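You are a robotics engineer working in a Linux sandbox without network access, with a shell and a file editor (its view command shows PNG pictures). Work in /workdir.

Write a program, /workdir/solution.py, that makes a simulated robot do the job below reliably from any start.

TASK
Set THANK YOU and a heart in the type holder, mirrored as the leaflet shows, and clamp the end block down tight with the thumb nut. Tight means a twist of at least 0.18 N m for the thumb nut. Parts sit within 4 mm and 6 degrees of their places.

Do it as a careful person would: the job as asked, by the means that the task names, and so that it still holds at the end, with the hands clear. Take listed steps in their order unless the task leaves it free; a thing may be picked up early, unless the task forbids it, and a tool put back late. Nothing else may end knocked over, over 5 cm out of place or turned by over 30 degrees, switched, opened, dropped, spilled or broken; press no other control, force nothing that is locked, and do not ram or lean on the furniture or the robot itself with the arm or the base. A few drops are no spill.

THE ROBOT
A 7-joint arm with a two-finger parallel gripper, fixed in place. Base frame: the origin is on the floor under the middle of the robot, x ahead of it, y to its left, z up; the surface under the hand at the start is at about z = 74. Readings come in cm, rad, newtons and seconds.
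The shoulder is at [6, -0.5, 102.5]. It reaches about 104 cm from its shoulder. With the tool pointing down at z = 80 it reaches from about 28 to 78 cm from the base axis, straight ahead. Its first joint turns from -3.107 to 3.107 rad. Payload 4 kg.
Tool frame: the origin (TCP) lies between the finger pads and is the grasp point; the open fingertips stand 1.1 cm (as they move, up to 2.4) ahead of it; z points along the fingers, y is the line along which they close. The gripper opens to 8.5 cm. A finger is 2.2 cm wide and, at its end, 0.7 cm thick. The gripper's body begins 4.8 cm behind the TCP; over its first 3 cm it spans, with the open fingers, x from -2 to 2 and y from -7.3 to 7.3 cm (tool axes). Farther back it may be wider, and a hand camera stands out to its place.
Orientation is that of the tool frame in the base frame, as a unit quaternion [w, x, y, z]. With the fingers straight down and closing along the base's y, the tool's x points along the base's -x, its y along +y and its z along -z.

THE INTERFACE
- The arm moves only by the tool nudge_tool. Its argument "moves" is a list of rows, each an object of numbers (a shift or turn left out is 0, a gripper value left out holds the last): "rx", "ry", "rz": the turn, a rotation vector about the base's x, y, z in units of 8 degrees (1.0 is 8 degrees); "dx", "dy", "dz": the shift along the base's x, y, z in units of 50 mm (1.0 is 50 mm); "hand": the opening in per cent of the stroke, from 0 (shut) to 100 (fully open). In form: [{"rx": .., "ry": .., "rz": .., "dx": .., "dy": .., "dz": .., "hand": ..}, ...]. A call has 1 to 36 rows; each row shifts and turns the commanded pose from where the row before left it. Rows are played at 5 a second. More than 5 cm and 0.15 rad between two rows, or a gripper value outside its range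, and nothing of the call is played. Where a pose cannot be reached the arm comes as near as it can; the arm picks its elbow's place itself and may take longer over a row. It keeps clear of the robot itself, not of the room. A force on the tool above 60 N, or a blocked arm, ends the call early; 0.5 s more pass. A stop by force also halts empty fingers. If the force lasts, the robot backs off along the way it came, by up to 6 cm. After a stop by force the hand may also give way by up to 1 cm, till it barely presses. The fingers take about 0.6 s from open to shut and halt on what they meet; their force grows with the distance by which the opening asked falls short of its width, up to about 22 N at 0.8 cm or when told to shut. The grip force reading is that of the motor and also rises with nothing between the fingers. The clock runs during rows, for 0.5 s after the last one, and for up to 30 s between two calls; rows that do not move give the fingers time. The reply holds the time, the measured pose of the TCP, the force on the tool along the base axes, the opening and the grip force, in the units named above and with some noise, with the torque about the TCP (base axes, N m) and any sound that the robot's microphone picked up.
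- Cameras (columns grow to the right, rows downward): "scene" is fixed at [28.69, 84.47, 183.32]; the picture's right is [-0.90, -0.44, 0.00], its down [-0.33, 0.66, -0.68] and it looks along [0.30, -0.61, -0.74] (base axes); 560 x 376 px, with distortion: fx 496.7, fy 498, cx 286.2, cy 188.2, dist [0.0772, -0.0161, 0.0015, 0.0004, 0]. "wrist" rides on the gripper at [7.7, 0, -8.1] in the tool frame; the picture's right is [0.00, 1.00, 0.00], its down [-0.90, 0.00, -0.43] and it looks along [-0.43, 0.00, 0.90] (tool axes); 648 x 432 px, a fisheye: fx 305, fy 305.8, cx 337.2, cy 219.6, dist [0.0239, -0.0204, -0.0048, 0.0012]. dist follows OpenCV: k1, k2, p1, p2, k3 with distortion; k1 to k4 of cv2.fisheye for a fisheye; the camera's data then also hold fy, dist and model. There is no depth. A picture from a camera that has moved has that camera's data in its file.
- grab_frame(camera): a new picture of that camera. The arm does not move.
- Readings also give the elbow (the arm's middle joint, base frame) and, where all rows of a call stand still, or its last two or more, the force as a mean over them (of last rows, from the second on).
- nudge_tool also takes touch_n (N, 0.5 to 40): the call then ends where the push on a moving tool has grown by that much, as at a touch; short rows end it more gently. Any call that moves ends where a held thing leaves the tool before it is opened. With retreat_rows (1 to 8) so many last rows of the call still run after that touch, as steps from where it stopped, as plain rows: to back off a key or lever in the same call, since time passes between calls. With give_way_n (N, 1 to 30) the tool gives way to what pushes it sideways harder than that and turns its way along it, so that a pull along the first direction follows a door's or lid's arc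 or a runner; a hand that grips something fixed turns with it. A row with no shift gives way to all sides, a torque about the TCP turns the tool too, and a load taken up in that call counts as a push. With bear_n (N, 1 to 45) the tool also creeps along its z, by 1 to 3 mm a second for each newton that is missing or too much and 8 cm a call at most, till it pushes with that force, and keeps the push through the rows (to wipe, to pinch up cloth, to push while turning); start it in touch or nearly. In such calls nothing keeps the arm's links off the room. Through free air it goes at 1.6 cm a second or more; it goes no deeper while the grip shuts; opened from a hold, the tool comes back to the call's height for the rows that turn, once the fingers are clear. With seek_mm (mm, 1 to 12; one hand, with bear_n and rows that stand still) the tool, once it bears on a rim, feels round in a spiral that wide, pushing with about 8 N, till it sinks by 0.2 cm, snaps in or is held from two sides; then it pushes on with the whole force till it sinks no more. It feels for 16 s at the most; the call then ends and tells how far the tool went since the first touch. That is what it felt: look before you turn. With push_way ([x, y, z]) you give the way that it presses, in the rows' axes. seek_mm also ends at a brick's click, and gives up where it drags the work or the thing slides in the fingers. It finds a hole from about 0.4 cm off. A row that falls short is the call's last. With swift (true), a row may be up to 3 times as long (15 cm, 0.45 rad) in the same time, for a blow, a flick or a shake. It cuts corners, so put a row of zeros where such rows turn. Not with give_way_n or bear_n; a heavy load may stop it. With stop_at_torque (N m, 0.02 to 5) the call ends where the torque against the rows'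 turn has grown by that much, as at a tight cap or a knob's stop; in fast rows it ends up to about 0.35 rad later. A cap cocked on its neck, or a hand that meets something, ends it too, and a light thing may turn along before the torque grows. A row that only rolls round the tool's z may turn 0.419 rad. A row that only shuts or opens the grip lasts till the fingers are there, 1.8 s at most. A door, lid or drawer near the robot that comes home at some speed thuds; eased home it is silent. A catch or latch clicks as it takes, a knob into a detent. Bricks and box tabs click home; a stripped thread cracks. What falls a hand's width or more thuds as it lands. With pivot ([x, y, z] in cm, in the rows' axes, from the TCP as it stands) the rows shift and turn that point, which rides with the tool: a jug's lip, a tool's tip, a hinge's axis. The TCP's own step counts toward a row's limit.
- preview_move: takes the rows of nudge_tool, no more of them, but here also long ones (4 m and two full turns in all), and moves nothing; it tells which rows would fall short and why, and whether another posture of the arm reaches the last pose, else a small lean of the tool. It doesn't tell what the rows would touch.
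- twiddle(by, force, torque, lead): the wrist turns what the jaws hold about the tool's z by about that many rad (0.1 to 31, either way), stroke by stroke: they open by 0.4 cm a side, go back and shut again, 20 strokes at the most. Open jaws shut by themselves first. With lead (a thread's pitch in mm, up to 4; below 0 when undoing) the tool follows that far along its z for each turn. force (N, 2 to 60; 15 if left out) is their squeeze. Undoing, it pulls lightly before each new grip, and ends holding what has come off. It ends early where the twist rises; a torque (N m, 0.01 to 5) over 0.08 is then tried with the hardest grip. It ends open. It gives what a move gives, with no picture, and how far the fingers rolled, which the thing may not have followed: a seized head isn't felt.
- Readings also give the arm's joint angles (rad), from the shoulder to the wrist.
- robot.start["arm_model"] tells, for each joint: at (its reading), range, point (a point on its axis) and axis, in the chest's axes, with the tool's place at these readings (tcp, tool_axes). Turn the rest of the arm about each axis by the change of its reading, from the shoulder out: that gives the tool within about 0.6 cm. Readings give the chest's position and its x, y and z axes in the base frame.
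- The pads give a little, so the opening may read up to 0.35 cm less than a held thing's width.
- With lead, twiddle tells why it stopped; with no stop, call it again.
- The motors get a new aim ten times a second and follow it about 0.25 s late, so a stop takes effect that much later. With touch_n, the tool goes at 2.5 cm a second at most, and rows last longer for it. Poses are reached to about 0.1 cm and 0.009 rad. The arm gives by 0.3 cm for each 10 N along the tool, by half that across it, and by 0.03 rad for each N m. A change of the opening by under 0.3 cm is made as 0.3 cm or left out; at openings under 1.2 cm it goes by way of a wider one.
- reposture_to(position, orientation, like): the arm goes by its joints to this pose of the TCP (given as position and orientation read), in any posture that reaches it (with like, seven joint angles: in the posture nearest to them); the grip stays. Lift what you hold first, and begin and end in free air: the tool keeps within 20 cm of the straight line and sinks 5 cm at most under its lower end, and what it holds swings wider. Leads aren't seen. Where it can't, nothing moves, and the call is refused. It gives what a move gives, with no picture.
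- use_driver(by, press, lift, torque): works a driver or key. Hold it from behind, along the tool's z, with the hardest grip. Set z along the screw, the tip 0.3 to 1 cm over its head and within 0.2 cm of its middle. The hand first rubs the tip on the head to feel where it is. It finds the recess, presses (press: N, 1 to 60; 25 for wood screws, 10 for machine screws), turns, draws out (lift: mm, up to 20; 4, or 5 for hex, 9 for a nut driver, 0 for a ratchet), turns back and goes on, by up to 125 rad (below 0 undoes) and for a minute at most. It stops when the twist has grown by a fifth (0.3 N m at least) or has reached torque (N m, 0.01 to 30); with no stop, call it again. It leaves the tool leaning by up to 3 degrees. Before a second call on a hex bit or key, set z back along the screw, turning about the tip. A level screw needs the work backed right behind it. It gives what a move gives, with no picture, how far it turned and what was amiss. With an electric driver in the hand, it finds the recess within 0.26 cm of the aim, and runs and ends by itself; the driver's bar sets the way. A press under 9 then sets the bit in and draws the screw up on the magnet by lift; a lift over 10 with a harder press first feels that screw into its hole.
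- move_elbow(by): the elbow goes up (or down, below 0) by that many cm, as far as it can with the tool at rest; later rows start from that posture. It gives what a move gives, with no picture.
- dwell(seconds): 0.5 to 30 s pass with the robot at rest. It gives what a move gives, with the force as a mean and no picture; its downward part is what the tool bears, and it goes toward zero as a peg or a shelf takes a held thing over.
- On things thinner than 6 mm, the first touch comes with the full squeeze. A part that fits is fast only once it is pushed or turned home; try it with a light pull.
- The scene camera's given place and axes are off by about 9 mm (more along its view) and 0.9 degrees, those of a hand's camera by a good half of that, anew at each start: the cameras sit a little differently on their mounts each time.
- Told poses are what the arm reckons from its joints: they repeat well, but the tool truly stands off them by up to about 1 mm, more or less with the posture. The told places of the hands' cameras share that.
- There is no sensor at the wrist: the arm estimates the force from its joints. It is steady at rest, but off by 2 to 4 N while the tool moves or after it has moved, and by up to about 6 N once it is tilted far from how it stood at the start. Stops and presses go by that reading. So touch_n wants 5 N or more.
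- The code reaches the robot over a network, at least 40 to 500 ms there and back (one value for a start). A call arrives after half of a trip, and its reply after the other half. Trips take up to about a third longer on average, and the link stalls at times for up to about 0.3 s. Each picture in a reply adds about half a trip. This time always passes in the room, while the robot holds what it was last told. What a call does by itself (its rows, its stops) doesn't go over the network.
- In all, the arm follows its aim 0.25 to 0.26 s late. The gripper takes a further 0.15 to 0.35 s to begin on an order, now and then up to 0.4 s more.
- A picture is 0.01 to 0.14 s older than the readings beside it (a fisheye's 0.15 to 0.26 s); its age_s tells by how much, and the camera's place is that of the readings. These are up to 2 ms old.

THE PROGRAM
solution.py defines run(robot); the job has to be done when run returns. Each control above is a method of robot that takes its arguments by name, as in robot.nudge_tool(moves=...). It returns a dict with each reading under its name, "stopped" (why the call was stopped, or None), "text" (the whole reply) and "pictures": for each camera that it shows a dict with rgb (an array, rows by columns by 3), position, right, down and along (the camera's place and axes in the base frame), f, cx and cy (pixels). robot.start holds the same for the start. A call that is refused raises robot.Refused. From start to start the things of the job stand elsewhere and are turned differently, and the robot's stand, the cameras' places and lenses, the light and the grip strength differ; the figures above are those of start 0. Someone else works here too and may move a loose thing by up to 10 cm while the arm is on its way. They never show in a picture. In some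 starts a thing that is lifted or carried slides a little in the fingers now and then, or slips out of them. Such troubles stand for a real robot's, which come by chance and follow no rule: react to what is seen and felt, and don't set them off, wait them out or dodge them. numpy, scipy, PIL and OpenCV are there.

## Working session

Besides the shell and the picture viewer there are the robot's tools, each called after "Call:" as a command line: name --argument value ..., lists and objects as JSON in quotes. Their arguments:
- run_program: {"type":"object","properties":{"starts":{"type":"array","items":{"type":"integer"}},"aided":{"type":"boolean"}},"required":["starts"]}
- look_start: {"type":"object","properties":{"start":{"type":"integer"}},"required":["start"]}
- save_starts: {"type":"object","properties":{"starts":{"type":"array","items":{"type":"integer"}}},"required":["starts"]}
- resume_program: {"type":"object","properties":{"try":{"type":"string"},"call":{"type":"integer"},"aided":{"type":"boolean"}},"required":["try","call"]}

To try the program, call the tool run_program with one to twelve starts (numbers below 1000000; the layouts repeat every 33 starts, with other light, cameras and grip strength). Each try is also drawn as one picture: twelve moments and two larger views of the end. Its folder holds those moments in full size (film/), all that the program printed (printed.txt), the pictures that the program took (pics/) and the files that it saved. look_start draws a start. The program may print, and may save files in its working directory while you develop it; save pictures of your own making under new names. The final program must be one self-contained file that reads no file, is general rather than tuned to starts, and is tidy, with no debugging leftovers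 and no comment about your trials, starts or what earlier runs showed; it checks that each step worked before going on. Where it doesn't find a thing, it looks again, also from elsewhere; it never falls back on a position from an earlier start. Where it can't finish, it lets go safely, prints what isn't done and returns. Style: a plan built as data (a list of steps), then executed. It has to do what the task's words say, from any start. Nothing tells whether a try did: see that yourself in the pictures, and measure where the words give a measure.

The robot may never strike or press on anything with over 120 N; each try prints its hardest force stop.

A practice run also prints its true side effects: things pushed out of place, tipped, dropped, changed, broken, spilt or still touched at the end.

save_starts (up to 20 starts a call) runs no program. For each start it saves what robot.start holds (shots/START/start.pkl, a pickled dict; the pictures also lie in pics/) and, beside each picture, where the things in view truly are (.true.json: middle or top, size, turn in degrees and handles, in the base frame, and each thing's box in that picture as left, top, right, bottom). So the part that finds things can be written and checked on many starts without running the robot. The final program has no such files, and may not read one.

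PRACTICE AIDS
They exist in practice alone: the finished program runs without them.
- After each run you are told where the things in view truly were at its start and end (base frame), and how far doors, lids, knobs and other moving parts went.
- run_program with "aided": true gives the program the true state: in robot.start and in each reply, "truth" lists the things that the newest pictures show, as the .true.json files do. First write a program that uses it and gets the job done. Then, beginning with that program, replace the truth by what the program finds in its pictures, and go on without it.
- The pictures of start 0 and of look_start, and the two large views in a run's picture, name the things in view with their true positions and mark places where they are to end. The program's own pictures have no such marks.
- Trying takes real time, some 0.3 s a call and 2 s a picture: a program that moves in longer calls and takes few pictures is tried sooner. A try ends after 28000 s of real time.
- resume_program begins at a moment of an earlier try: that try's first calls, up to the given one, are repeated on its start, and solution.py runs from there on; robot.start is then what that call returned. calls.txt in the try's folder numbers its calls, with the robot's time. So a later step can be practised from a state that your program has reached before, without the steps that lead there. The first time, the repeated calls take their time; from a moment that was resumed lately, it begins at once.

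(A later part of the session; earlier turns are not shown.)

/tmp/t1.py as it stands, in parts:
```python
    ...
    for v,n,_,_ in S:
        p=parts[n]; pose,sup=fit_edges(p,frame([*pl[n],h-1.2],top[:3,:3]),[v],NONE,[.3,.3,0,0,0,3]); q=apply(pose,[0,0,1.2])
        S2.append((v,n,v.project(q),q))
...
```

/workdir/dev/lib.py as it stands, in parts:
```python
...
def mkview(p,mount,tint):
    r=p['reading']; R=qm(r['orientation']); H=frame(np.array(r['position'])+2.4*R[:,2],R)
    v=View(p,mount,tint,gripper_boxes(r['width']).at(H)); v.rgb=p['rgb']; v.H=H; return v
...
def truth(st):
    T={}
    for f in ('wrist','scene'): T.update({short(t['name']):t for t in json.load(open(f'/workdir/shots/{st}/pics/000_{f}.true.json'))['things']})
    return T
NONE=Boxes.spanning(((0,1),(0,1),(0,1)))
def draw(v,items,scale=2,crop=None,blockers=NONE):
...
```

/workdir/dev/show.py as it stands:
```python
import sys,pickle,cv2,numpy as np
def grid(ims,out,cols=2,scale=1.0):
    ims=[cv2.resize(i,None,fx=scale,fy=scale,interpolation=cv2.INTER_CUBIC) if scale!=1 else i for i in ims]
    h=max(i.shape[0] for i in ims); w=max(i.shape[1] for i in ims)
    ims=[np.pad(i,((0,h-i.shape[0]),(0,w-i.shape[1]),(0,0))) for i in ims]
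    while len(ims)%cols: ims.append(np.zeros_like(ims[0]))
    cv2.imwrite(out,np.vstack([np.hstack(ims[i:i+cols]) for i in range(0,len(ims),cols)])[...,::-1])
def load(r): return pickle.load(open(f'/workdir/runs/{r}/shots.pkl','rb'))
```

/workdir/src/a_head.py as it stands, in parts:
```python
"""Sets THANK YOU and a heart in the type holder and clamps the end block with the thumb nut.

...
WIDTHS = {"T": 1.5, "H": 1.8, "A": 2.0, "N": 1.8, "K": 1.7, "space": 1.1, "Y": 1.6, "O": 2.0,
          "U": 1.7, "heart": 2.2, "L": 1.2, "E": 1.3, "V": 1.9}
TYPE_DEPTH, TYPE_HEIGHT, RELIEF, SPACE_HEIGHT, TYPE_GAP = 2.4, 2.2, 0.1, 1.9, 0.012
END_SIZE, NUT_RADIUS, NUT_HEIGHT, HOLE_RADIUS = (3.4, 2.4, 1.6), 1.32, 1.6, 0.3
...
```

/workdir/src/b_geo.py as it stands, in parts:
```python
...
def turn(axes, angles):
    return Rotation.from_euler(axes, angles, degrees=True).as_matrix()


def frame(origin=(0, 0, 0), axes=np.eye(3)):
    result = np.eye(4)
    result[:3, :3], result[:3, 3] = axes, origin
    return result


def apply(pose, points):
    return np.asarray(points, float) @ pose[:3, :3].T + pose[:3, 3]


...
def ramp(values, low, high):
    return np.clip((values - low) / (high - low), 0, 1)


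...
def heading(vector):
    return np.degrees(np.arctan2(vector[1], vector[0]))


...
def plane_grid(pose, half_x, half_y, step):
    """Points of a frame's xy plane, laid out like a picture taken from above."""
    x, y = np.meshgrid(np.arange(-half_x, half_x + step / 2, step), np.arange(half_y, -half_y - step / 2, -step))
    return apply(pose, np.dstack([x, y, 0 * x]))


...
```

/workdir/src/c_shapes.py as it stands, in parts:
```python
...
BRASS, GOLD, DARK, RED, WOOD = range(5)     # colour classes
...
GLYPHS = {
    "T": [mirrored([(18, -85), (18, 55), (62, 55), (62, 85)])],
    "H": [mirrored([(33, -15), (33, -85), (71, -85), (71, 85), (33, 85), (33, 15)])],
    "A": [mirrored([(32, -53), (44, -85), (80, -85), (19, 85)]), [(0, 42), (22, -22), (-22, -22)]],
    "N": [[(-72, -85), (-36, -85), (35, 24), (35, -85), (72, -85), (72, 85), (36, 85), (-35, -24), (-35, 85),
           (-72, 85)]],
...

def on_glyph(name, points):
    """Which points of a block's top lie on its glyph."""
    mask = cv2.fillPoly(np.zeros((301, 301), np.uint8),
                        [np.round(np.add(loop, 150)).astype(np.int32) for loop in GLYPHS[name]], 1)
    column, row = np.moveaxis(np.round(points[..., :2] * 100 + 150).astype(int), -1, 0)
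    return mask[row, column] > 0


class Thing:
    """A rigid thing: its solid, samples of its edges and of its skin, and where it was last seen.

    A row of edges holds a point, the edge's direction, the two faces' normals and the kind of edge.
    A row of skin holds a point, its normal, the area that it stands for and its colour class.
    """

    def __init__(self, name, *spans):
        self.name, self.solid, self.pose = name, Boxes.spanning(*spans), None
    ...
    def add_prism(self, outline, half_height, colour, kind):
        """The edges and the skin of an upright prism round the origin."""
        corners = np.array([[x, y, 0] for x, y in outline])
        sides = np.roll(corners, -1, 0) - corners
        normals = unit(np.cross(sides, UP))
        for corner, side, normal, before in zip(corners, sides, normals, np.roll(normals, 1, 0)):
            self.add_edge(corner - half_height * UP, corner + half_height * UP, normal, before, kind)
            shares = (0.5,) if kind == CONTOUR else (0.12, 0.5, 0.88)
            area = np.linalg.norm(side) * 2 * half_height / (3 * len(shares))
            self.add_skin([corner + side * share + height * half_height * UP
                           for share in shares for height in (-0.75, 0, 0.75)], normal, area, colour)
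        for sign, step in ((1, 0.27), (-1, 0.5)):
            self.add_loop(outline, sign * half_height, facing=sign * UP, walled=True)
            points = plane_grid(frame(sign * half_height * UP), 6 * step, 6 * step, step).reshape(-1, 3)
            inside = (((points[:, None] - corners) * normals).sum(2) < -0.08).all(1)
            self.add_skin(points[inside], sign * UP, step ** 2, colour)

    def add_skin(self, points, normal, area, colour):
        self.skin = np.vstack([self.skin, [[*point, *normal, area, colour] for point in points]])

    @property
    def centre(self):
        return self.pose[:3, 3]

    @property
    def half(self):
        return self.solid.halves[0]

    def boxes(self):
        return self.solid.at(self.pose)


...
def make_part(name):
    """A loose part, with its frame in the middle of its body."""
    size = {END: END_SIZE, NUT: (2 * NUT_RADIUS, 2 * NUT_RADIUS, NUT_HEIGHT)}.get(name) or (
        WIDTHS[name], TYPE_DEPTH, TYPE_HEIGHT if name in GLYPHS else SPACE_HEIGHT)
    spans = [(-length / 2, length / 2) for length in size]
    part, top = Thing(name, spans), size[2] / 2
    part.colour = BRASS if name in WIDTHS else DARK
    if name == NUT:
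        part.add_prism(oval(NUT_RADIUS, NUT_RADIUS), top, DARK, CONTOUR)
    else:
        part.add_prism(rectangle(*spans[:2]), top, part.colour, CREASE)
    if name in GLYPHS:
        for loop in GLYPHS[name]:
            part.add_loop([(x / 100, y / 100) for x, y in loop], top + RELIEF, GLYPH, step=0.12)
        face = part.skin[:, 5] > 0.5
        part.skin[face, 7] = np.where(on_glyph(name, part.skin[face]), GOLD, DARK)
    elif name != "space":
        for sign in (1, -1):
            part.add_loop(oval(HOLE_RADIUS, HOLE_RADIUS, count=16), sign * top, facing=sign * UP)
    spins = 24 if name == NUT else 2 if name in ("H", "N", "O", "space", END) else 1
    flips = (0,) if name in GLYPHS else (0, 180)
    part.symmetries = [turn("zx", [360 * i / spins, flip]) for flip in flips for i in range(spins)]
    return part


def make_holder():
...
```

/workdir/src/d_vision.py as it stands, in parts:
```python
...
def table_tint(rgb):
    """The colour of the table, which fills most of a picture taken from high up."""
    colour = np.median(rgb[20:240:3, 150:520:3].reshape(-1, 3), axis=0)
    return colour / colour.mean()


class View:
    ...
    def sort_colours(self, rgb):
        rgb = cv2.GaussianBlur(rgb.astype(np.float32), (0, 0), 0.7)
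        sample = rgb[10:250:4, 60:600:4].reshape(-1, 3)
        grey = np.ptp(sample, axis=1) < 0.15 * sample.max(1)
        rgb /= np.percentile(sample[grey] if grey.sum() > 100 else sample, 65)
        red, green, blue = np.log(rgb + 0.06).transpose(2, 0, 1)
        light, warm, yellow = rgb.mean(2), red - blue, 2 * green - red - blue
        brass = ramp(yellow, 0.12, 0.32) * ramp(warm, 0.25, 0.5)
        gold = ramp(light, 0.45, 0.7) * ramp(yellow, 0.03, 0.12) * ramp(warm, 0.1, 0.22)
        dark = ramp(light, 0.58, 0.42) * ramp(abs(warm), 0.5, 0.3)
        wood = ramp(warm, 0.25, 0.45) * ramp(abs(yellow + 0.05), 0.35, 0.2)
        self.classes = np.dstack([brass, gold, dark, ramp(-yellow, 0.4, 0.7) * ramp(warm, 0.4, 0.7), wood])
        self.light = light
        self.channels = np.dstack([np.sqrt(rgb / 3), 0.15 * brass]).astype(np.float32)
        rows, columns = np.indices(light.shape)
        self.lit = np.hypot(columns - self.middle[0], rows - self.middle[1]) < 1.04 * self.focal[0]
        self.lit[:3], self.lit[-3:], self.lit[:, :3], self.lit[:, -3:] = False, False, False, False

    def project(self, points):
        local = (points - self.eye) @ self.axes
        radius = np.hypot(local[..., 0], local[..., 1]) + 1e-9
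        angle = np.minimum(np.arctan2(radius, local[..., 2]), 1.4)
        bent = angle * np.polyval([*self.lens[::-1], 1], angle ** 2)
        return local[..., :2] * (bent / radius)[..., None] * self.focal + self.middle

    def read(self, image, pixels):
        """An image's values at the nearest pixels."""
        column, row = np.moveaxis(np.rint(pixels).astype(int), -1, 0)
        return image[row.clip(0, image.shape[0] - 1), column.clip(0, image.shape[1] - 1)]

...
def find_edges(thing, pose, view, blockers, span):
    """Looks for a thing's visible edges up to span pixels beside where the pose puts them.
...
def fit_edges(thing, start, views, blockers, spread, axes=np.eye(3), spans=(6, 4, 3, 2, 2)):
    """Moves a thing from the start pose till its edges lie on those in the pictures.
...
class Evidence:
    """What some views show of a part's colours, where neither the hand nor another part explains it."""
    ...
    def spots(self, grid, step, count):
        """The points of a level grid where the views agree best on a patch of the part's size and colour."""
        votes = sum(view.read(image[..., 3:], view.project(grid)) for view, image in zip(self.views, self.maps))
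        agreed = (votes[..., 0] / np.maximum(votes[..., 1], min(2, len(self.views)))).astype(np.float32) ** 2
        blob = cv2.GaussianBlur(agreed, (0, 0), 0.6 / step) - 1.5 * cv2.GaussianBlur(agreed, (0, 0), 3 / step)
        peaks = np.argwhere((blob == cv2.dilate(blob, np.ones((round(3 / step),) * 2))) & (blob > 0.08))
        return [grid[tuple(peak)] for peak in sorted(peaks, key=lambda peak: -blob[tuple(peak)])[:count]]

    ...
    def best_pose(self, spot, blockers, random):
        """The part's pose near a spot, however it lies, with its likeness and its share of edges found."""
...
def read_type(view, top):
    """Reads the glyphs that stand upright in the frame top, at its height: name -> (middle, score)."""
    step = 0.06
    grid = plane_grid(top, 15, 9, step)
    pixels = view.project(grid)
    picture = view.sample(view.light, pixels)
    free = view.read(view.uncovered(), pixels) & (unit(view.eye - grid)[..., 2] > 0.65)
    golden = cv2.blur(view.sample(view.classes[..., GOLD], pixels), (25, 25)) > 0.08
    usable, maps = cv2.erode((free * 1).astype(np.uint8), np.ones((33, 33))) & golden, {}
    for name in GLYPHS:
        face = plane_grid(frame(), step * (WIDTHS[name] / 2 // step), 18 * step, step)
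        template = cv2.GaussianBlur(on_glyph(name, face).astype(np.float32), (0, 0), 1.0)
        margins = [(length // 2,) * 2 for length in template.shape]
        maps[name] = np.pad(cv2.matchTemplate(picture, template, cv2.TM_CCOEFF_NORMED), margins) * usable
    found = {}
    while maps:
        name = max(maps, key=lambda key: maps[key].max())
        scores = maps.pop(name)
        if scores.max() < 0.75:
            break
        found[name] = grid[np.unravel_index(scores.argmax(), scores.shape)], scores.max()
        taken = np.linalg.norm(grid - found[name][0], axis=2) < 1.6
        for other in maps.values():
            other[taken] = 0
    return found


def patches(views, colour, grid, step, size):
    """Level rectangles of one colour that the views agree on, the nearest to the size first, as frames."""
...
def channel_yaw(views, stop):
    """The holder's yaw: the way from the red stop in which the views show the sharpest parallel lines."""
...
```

View /tmp/a.png

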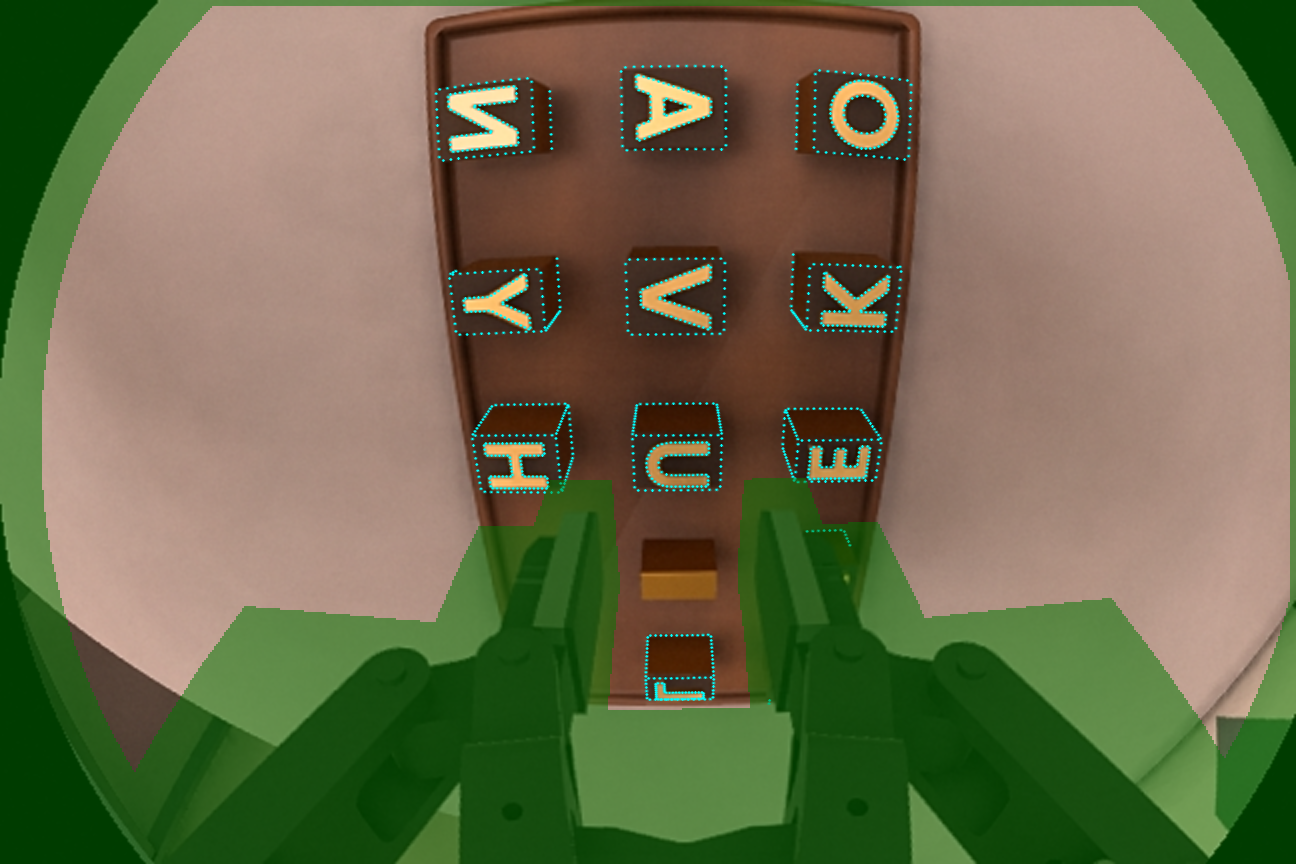

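```bash
cd /workdir; cat > /tmp/t2.py <<'EOF'
exec(open('/workdir/dev/lib.py').read())
ims=[]
for run,i,j in (('005_start0',5,27),('005_start6',5,27),('006_start5',0,15),('008_start16',0,4)):
    L=load(run); tint=table_tint(L[i]['rgb']); v=mkview(L[j],np.zeros(6),tint)
    ims+=[v.rgb[:330,130:520],(v.classes[:330,130:520,:3]*255).astype(np.uint8),(np.dstack([v.classes[:330,130:520,3:],v.light[:330,130:520]/2]).clip(0,1)*255).astype(np.uint8)]
grid(ims,'/tmp/a.png',3)
# dimensions
for st in (0,6):
    L=load(f'005_start{st}'); T=truth(st); tint=table_tint(L[5]['rgb']); m=pickle.load(open(f'/tmp/m{st}.pkl','rb'))
    V=[mkview(p,m,tint) for p in L if p['tag']=='case']; h=76.775 if st==0 else 76.8
    for n in GLYPHS:
        if n not in T: continue
        p=make_part(n); g=make_part(n); g.edges=g.edges[g.edges[:,12]==GLYPH]; p.edges=p.edges[p.edges[:,12]!=GLYPH]
        A=[];b=[];w=[]; pose0=frame([*T[n]['centre'][:2],h-1.2],turn('z',T[n]['yaw']))
        for v in V:
            pose,s=fit_edges(g,pose0,[v],NONE,[.3,.3,0,0,0,3])
            if s<0.8: continue
            e,nn,o,sg=find_edges(p,pose,v,NONE,3); P=e[:,:3]
            base=(v.project(apply(pose,P))*nn).sum(1); cols=[]
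            for ax,sign in ((0,1),(0,-1),(1,1),(1,-1),(2,1),(2,-1)):
                Q=P.copy(); Q[:,ax]+=0.01*sign*(sign*P[:,ax]>p.half[ax]-1e-6); cols.append(((v.project(apply(pose,Q))*nn).sum(1)-base)/0.01)
            A.append(np.array(cols).T); b.append(o); w.append(sg)
        A,b,w=map(np.concatenate,(A,b,w)); x=least_squares(lambda x:(A@x-b)*w,np.zeros(6),loss='cauchy',f_scale=0.4).x
        print(st,n,'w',round(WIDTHS[n]+x[0]+x[1],2),'cx',round((x[0]-x[1])/2,2),'d',round(2.4+x[2]+x[3],2),'cy',round((x[2]-x[3])/2,2),'top',x[4].round(2),'bottom',x[5].round(2))
EOF
python /tmp/t2.py
```

```text
0 T w 1.52 cx -0.0 d 2.39 cy 0.01 top -0.23 bottom -0.13
0 H w 1.7 cx 0.0 d 2.4 cy -0.02 top -0.17 bottom -0.07
0 A w 1.98 cx 0.02 d 2.37 cy -0.01 top -0.21 bottom -0.16
0 N w 1.78 cx -0.02 d 2.41 cy -0.03 top -0.26 bottom -0.12
0 K w 1.63 cx -0.03 d 2.4 cy 0.01 top -0.22 bottom -0.12
0 Y w 1.58 cx -0.01 d 2.42 cy -0.01 top -0.25 bottom -0.13
0 O w 2.01 cx 0.0 d 2.38 cy 0.0 top -0.17 bottom -0.09
0 U w 1.67 cx 0.01 d 2.36 cy 0.01 top -0.17 bottom -0.08
0 heart w 2.21 cx -0.02 d 2.41 cy -0.01 top -0.18 bottom -0.19
0 L w 1.27 cx -0.03 d 2.35 cy 0.0 top -0.16 bottom -0.22
0 E w 1.26 cx -0.02 d 2.39 cy 0.0 top -0.19 bottom -0.1
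0 V w 1.9 cx -0.0 d 2.37 cy 0.01 top -0.23 bottom -0.13
6 T w 1.49 cx 0.0 d 2.37 cy 0.02 top -0.21 bottom -0.12
6 H w 1.69 cx -0.02 d 2.42 cy -0.02 top -0.22 bottom -0.12
6 A w 1.96 cx -0.0 d 2.36 cy -0.01 top -0.23 bottom -0.2
6 N w 1.72 cx 0.03 d 2.42 cy -0.02 top -0.21 bottom -0.2
6 K w 1.63 cx -0.03 d 2.41 cy 0.01 top -0.23 bottom -0.13
6 Y w 1.6 cx 0.01 d 2.43 cy -0.0 top -0.23 bottom -0.2
6 O w 2.03 cx -0.01 d 2.4 cy 0.02 top -0.25 bottom -0.11
6 U w 1.6 cx 0.01 d 2.35 cy 0.02 top -0.12 bottom -0.04
6 heart w 2.2 cx -0.01 d 2.39 cy 0.0 top -0.22 bottom -0.21
6 E w 1.16 cx -0.01 d 2.35 cy 0.0 top -0.05 bottom -0.01
6 V w 1.91 cx -0.0 d 2.36 cy 0.0 top -0.23 bottom -0.2
```

View /tmp/a.png

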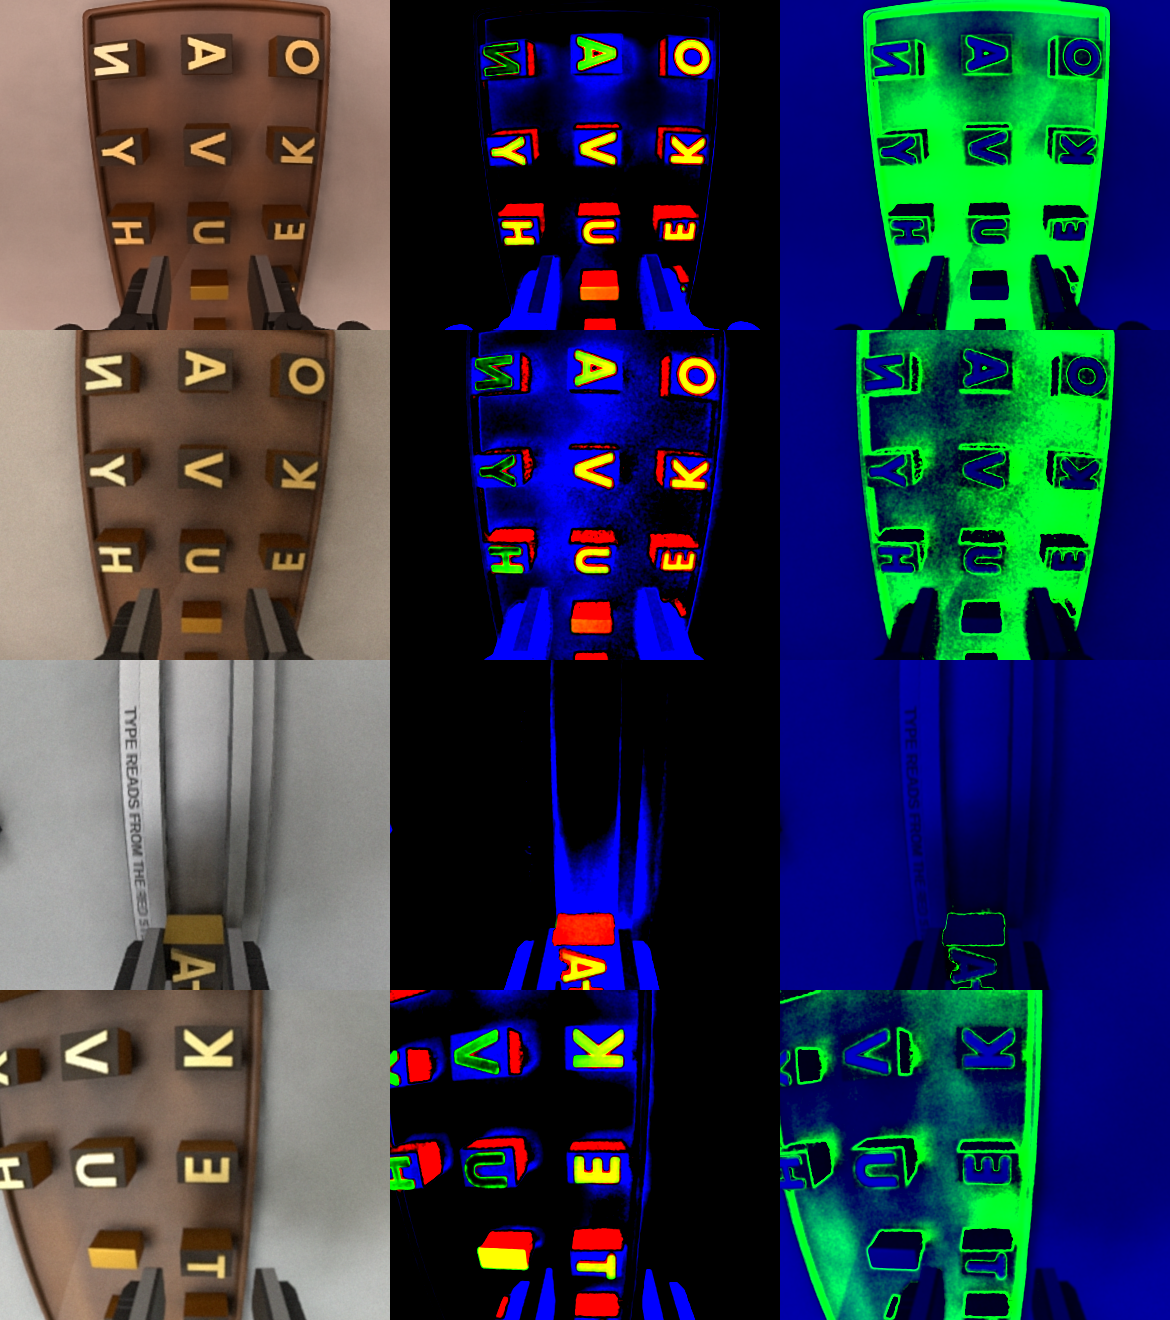

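```bash
cd /workdir; python - <<'EOF'
s=open('src/a_head.py').read()
s=s.replace("2.4, 2.2, 0.1, 1.9, 0.012","2.4, 2.0, 0.3, 1.9, 0.012"); open('src/a_head.py','w').write(s)
s=open('src/c_shapes.py').read()
old=s[s.index('def on_glyph'):s.index('class Thing')]
s=s.replace(old,'''def glyph_depth(name, points):
    """How far points of a block's top lie inside its glyph; below 0 outside."""
    mask = cv2.fillPoly(np.zeros((301, 301), np.uint8),
                        [np.round(np.add(loop, 150)).astype(np.int32) for loop in GLYPHS[name]], 1)
    depth = cv2.distanceTransform(mask, cv2.DIST_L2, 5) - cv2.distanceTransform(1 - mask, cv2.DIST_L2, 5)
    column, row = np.moveaxis(np.round(points[..., :2] * 100 + 150).astype(int), -1, 0)
    return depth[row, column] / 100


''')
s=s.replace('''        face = part.skin[:, 5] > 0.5
        part.skin[face, 7] = np.where(on_glyph(name, part.skin[face]), GOLD, DARK)
''','''        part.skin = part.skin[part.skin[:, 5] < 0.5]
        face = plane_grid(frame(top * UP), size[0] / 2 - 0.12, size[1] / 2 - 0.15, 0.07).reshape(-1, 3)
        depth = glyph_depth(name, face)
        for points, colour in ((face[depth > 0.1] + RELIEF * UP, GOLD), (face[depth < -0.19], DARK)):
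            part.add_skin(points[np.linspace(0, len(points) - 1, 24).astype(int)], UP, size[0] * size[1] / 48, colour)
''')
s=s.replace('''    spans = [(-length / 2, length / 2) for length in size]
    part, top = Thing(name, spans), size[2] / 2
    part.colour = BRASS if name in WIDTHS else DARK
''','''    spans, top = [(-length / 2, length / 2) for length in size], size[2] / 2
    part = Thing(name, [*spans[:2], (-top, top + RELIEF * (name in GLYPHS))])
    part.size, part.colour = np.array(size), BRASS if name in WIDTHS else DARK
''')
s=s.replace('''    @property
    def half(self):
        return self.solid.halves[0]

''','')
s=s.replace("for sign, step in ((1, 0.27), (-1, 0.5)):","for sign in (1, -1):").replace("plane_grid(frame(sign * half_height * UP), 6 * step, 6 * step, step)","plane_grid(frame(sign * half_height * UP), 1.4, 1.4, 0.56)").replace("sign * UP, step ** 2, colour","sign * UP, 0.56 ** 2, colour")
open('src/c_shapes.py','w').write(s)
s=open('src/d_vision.py').read()
s=s.replace("on_glyph(name, face).astype(np.float32)","ramp(glyph_depth(name, face), -0.03, 0.03).astype(np.float32)")
s=s.replace("gold = ramp(light, 0.45, 0.7) * ramp(yellow, 0.03, 0.12) * ramp(warm, 0.1, 0.22)","gold = np.maximum(brass * ramp(light, 0.25, 0.45), ramp(light, 0.7, 1) * ramp(yellow, 0.02, 0.08) * ramp(warm, 0.04, 0.12))")
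s=s.replace("brass = ramp(yellow, 0.12, 0.32)","brass = ramp(yellow, 0.06, 0.26)").replace("ramp(light, 0.58, 0.42) * ramp(abs(warm), 0.5, 0.3)","ramp(light, 0.62, 0.45) * ramp(abs(warm), 0.6, 0.35)").replace("wood = ramp(warm, 0.25, 0.45)","wood = ramp(warm, 0.18, 0.36)")
open('src/d_vision.py','w').write(s)
s=open('/tmp/t1.py').read().replace('h-1.2','h-1.3').replace('[0,0,1.2]','[0,0,1.3]'); open('/tmp/t1.py','w').write(s)
EOF
python /tmp/t1.py; ls runs/006_start5/film; python -c "
import cv2; im=cv2.imread('runs/006_start5/film.png'); print(im.shape); cv2.imwrite('/tmp/b.png',im[-im.shape[0]*2//5:])"
```

```text
[[ -0.39  -0.92   0.    67.39]
 [  0.92  -0.39   0.   -16.45]] [67.2, -16.2, 74.4] -68.0
{'heart': 0.99, 'U': 0.99, 'L': 0.98, 'T': 0.98, 'V': 0.97, 'A': 0.97, 'H': 0.97, 'E': 0.97}
{'H': 0.97, 'L': 0.93, 'V': 0.89, 'A': 0.89, 'T': 0.88}
86 [-0.06  0.04 -0.27 -0.4   0.03  0.55] 76.77 0.21 1.379795789718628
86 [-0.06  0.06 -0.25 -0.33  0.04  0.46] 76.778 0.15 2.087254047393799
T [ 0.11  0.03 -0.22] 0.5 0.9 [0.61]; H [ 0.13  0.04 -0.22] 0.4 0.83 [0.61]; A [ 0.07 -0.04 -0.22] 0.5 0.89 [0.5]; N [ 0.12 -0.07 -0.22] 0.4 0.86 [0.31]; K [ 0.08  0.04 -0.22] 0.7 0.88 [0.55]; Y [ 0.06 -0.01 -0.22] 0.4 0.83 [0.47]; O [ 0.03 -0.02 -0.22] -0.0 0.91 [0.6]; U [ 0.09 -0.04 -0.22] 0.2 0.88 [0.65]; heart [ 0.08 -0.   -0.22] 0.8 0.85 [0.68]; L [ 0.11 -0.02 -0.22] 0.5 0.87 [0.71]; E [ 0.05 -0.01 -0.22] 0.6 0.89 [0.39]; V [ 0.03  0.01 -0.22] 0.4 0.87 [0.59]; [[  0.45  -0.89   0.    58.3 ]
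 [  0.89   0.45   0.   -10.03]] [58.0, -9.5, 74.4] -115.0
{'L': 0.99, 'T': 0.99, 'heart': 0.98, 'V': 0.97, 'U': 0.97, 'E': 0.97, 'A': 0.96, 'H': 0.96}
{'H': 0.96, 'L': 0.94, 'T': 0.89, 'A': 0.88, 'V': 0.88}
80 [-0.07  0.16  0.78  0.02  1.12 -0.25] 76.778 0.23 1.424377202987671
80 [-0.08  0.2   0.78  0.1   1.13 -0.14] 76.799 0.14 2.0687222480773926
T [-0.02 -0.09 -0.2 ] -0.3 0.85 [0.71]; H [-0.05 -0.09 -0.2 ] -0.4 0.78 [0.59]; A [-0.05 -0.05 -0.2 ] -0.2 0.82 [0.65]; N [-0.01 -0.12 -0.2 ] -0.4 0.86 [0.33]; K [-0.07 -0.11 -0.2 ] -0.3 0.85 [0.64]; Y [ 0.01 -0.05 -0.2 ] -0.4 0.76 [0.32]; O [ 0.   -0.08 -0.2 ] -0.6 0.86 [0.62]; U [ 0.   -0.02 -0.2 ] -0.5 0.84 [0.7]; heart [ 0.02 -0.03 -0.2 ] -0.3 0.81 [0.71]; E [-0.05 -0.05 -0.2 ] -0.4 0.84 [0.57]; V [-0.03 -0.08 -0.2 ] -0.4 0.85 [0.69]; 00_0s.png
01_18s.png
02_34s.png
03_46s.png
04_64s.png
05_83s.png
06_101s.png
07_123s.png
08_150s.png
09_169s.png
10_202s.png
11_232s.png
(1000, 1280, 3)
```

View /tmp/b.png

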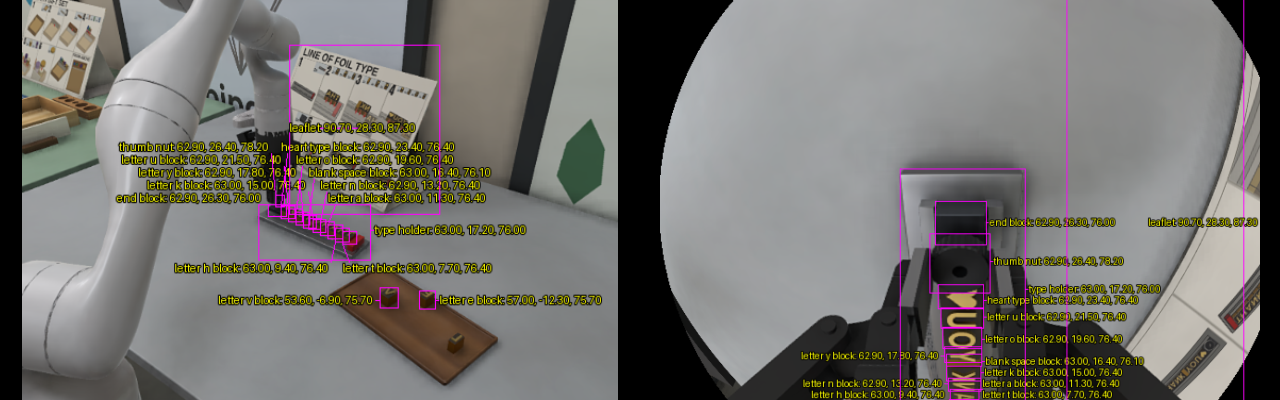

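```bash
cd /workdir; cat > /tmp/t3.py <<'EOF'
exec(open('/workdir/dev/lib.py').read())
import time
ims=[]; rng=np.random.default_rng(0)
for st in (0,6):
    L=load(f'005_start{st}'); T=truth(st); tint=table_tint(L[5]['rgb']); m=pickle.load(open(f'/tmp/m{st}.pkl','rb'))
    V=[mkview(p,m,tint) for p in L if p['tag'] in('holder','over')]; t0=time.time()
    far=[V[0],V[1],V[-1]]
    P=patches(far,RED,plane_grid(frame([65,10,76.3]),30,45,0.15),0.15,(1.6,4.4)); print(len(P),P[0][:3,3].round(2),T['type holder']['centre'])
    yaw=channel_yaw(far,[*P[0][:2,3],75.8]); H=make_holder(); pose=frame([*P[0][:2,3],74],turn('z',yaw))@frame([-0.7,0,0]); print(yaw,time.time()-t0)
    H.pose,s=fit_edges(H,pose,V,NONE,[.3,.3,0.03,0,0,1]); print(apply(H.pose,[-10.3,0,0]).round(3),heading(H.pose[:,0]).round(2),s)
    for v in V:
        q,s=fit_edges(H,H.pose@frame([0.08,-0.08,0]),[v],NONE,[.1,.1,0,0,0,.1],axes=H.pose[:3,:3],spans=(4,3,2,2)); print((np.linalg.inv(H.pose)@q)[:2,3].round(2),round(s,2),end='; ')
    print()
    # per-edge residuals
    res={}
    for v in V:
        e,nn,o,sg=find_edges(H,H.pose,v,NONE,3); out=np.cross(e[:,3:6],UP); k=((v.project(apply(H.pose,e[:,:3]+0.01*out))-v.project(apply(H.pose,e[:,:3])))*nn).sum(1)/0.01
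        for r,oo,ss,kk in zip(e,o,sg,k):
            if ss>0.3: res.setdefault(('y',round(r[1],2),r[2]) if abs(r[3])>0.5 else ('x',round(r[0],2),r[2]),[]).append(oo/kk)
    for k,a in sorted(res.items()): print(k[0],k[1],k[2],len(a),np.percentile(a,[25,50,75]).round(2),end=' | ')
    print()
    for n in (END,NUT):
        p=make_part(n); t0=time.time(); E=Evidence(p,[V[0],V[1],V[4],V[7],V[8]],[]); sp=E.spots(plane_grid(frame([68,15,74.8]),30,45,0.3),0.3,4)
        for s in sp[:3]:
            pose,li,su=E.best_pose(s,NONE,rng); print(n,s.round(1),pose[:3,3].round(2),pose[2,:3].round(2),round(heading(pose[:,0])),round(li,2),round(su,2),T[n]['centre'],T[n]['yaw'],round(time.time()-t0,1))
            if np.linalg.norm(pose[:3,3]-T[n]['centre'])<1: p.pose=pose
        if p.pose is not None: ims+=[draw(v,[(p,p.pose,(0,255,255))],4,(p.centre,45)) for v in (V[4],V[7],V[8])]
    if st==0: big=[draw(V[i],[(H,H.pose,(0,255,255))],2)[:640,350:1000] for i in (2,5)]
grid(big,'/tmp/a.png',2); grid(ims,'/tmp/b.png',4,0.8)
EOF
python /tmp/t3.py
```

```text
Traceback (most recent call last):
  File "/tmp/t3.py", line 8, in <module>
    P=patches(far,RED,plane_grid(frame([65,10,76.3]),30,45,0.15),0.15,(1.6,4.4)); print(len(P),P[0][:3,3].round(2),T['type holder']['centre'])
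                                                                                                                   ~^^^^^^^^^^^^^^^
KeyError: 'type holder'
```

View /tmp/a.png

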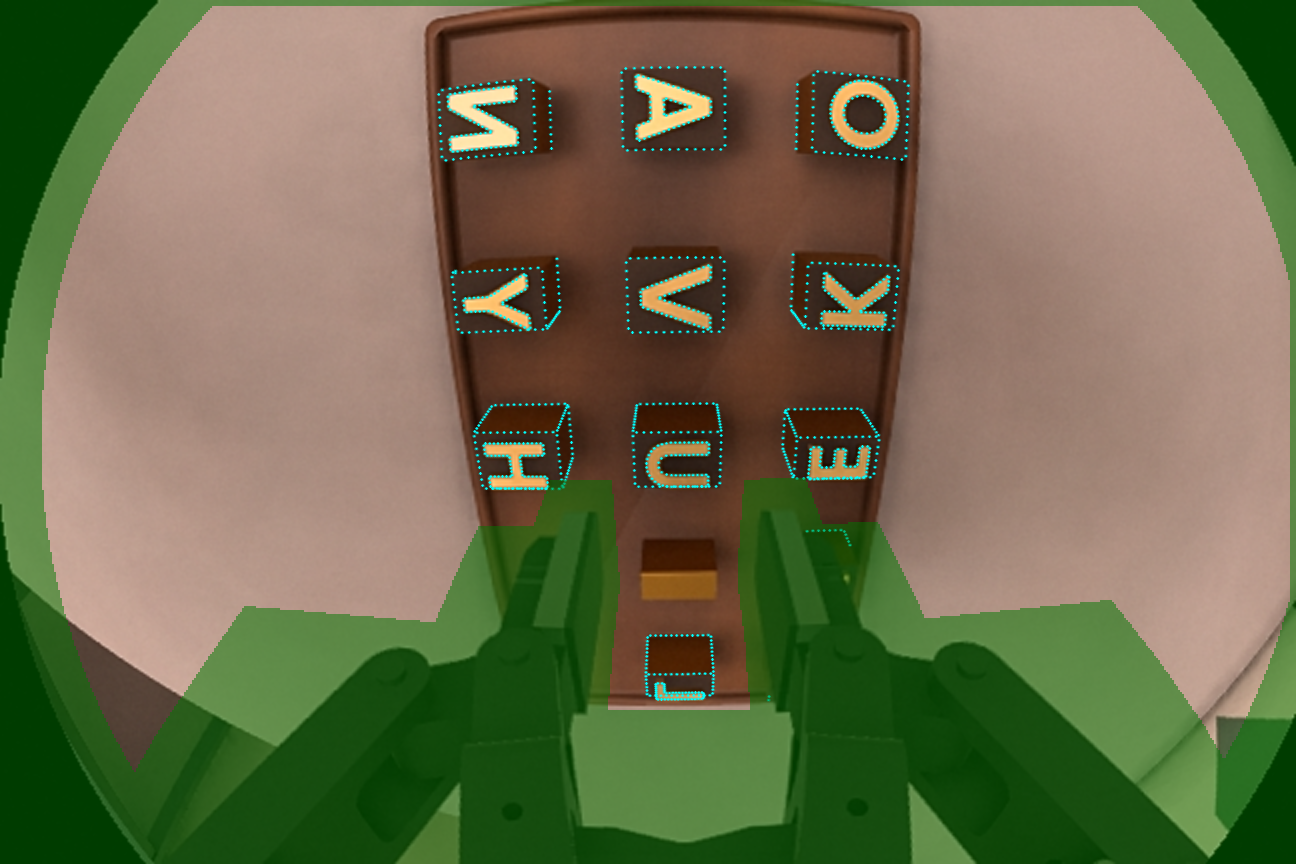

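View /tmp/b.png

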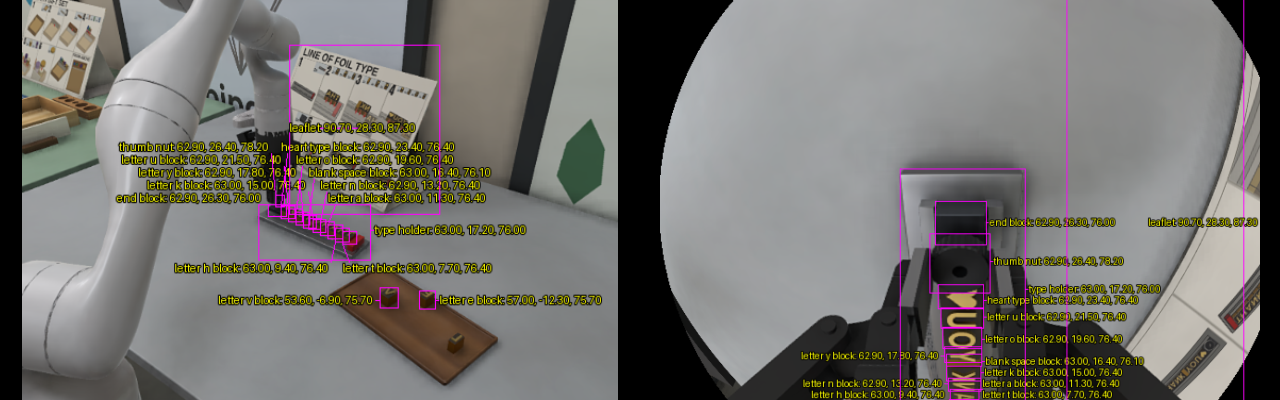

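```bash
cd /workdir; python - <<'EOF'
s=open('dev/lib.py').read()
s=s.replace("    return T\n","    h=pickle.load(open('/workdir/dev/holders.pkl','rb')); T.setdefault('type holder',{'centre':h.get(st%33)})\n    return T\n"); open('dev/lib.py','w').write(s)
EOF
python /tmp/t3.py
```

```text
1 [68.07  6.32 76.3 ] [68.  17.2]
270.0 0.3712351322174072
[68.054 17.247 73.993] -89.89 0.6922907070029009
[0.01 0.17] 0.94; [ 0.07 -0.01] 0.61; [0.02 0.03] 0.68; [0.03 0.02] 0.76; [0.06 0.01] 0.82; [-0.07 -0.01] 0.84; [-0.01  0.02] 0.86; [ 0.06 -0.01] 0.75; [0.1  0.03] 0.74; [ 0.02 -0.02] 0.71; [-0.04 -0.05] 0.79; [-0.03 -0.08] 0.83; [ 0.04 -0.03] 0.74; [ 0.04 -0.02] 0.78; [ 0.07 -0.01] 0.69; [-0.02 -0.01] 0.6; 
x -22.55 1.2 234 [-0.13 -0.07 -0.01] | x -21.15 2.0 55 [-0.05 -0.01  0.06] | x 0.0 2.0 61 [-0.01  0.06  0.09] | x 0.0 2.5 155 [-0.03 -0.01  0.03] | x 1.4 2.5 142 [-0.05 -0.03 -0.01] | x 1.95 1.2 161 [-0.15 -0.09 -0.03] | y -3.2 1.2 901 [-0.17 -0.13 -0.09] | y -2.1 2.0 725 [-0.03  0.02  0.12] | y -2.1 2.5 56 [-0.06 -0.03 -0.  ] | y -1.33 2.0 910 [-0.04 -0.02  0.  ] | y 1.33 2.0 967 [-0.06 -0.04 -0.02] | y 2.1 2.0 975 [-0.03 -0.01  0.02] | y 2.1 2.5 47 [-0.05 -0.03 -0.  ] | y 3.2 1.2 963 [-0.12 -0.09 -0.03] | 
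end block [76.4 26.7 74.8] [76.44 26.71 74.73] [ 0.01 -0.02  1.  ] 112 0.82 0.78 [76.4, 26.7, 74.8] 111.0 0.7
end block [74.  37.5 74.8] [73.94 37.82 74.67] [ 0.91 -0.42 -0.01] -104 0.62 0.55 [76.4, 26.7, 74.8] 111.0 1.3
end block [93.2 11.1 74.8] [93.22  9.39 74.99] [-0.12 -0.67  0.74] -108 0.08 0.52 [76.4, 26.7, 74.8] 111.0 1.8
thumb nut [76.4 26.7 74.8] [76.67 25.95 75.04] [-0.95  0.14  0.28] -45 0.57 0.35 [73.7, 37.9, 74.8] 2.0 0.9
thumb nut [74.  37.5 74.8] [73.92 37.48 75.26] [ 0.98 -0.18  0.05] -174 0.7 0.5 [73.7, 37.9, 74.8] 2.0 1.9
thumb nut [93.2 11.1 74.8] [93.15 11.35 74.92] [0.15 0.98 0.16] -24 0.01 0.56 [73.7, 37.9, 74.8] 2.0 3.0
1 [62.97 11.42 76.3 ] [63.0, 22.2, 76.0]
270.1 0.30507826805114746
[62.97  22.183 73.989] -89.98 0.6389495074678275
[ 0.05 -0.02] 0.64; [0.09 0.03] 0.57; [0.03 0.01] 0.62; [0.02 0.01] 0.7; [ 0.06 -0.  ] 0.75; [ 0.01 -0.03] 0.83; [-0.04 -0.01] 0.83; [0.1  0.01] 0.73; [ 0.12 -0.02] 0.77; [-0.01 -0.01] 0.65; [-0.06 -0.02] 0.63; [-0.04 -0.09] 0.74; [0.03 0.01] 0.62; [ 0.02 -0.02] 0.61; [ 0.19 -0.01] 0.58; [-0.04  0.  ] 0.51; 
x -22.55 1.2 222 [-0.21 -0.15 -0.06] | x -21.15 2.0 39 [-0.07 -0.04 -0.  ] | x 0.0 2.0 72 [0.   0.07 0.15] | x 0.0 2.5 182 [-0.03 -0.    0.06] | x 1.4 2.5 155 [-0.04 -0.03 -0.01] | x 1.95 1.2 196 [-0.12 -0.07  0.04] | y -3.2 1.2 934 [-0.15 -0.12 -0.08] | y -2.1 2.0 541 [0.01 0.04 0.14] | y -2.1 2.5 57 [-0.05 -0.04 -0.03] | y -1.33 2.0 940 [-0.03 -0.02 -0.  ] | y 1.33 2.0 978 [-0.05 -0.04 -0.02] | y 2.1 2.0 1017 [-0.03 -0.01  0.01] | y 2.1 2.5 57 [-0.06 -0.03 -0.  ] | y 3.2 1.2 958 [-0.12 -0.09 -0.05] | 
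end block [71.6 39.  74.8] [71.57 38.93 74.42] [-1.    0.09  0.04] 97 0.55 0.41 [51.6, 23.4, 74.8] -40.0 0.6
end block [87.2 14.7 74.8] [86.12 15.45 76.19] [0.26 0.94 0.23] 157 0.08 0.39 [51.6, 23.4, 74.8] -40.0 1.1
end block [52.7 24.  74.8] [52.17 23.85 75.31] [-0.13 -0.93 -0.35] -47 0.22 0.56 [51.6, 23.4, 74.8] -40.0 1.6
thumb nut [71.6 39.  74.8] [71.6  38.98 74.72] [ 0.03  0.2  -0.98] 17 0.66 0.68 [71.6, 39.2, 74.8] -57.0 0.8
thumb nut [87.2 14.7 74.8] [87.03 14.88 75.7 ] [0.86 0.03 0.51] -34 0.17 0.41 [71.6, 39.2, 74.8] -57.0 1.5
thumb nut [52.7 24.  74.8] [52.48 23.52 75.26] [0.15 0.92 0.36] -35 0.24 0.45 [71.6, 39.2, 74.8] -57.0 2.4
```

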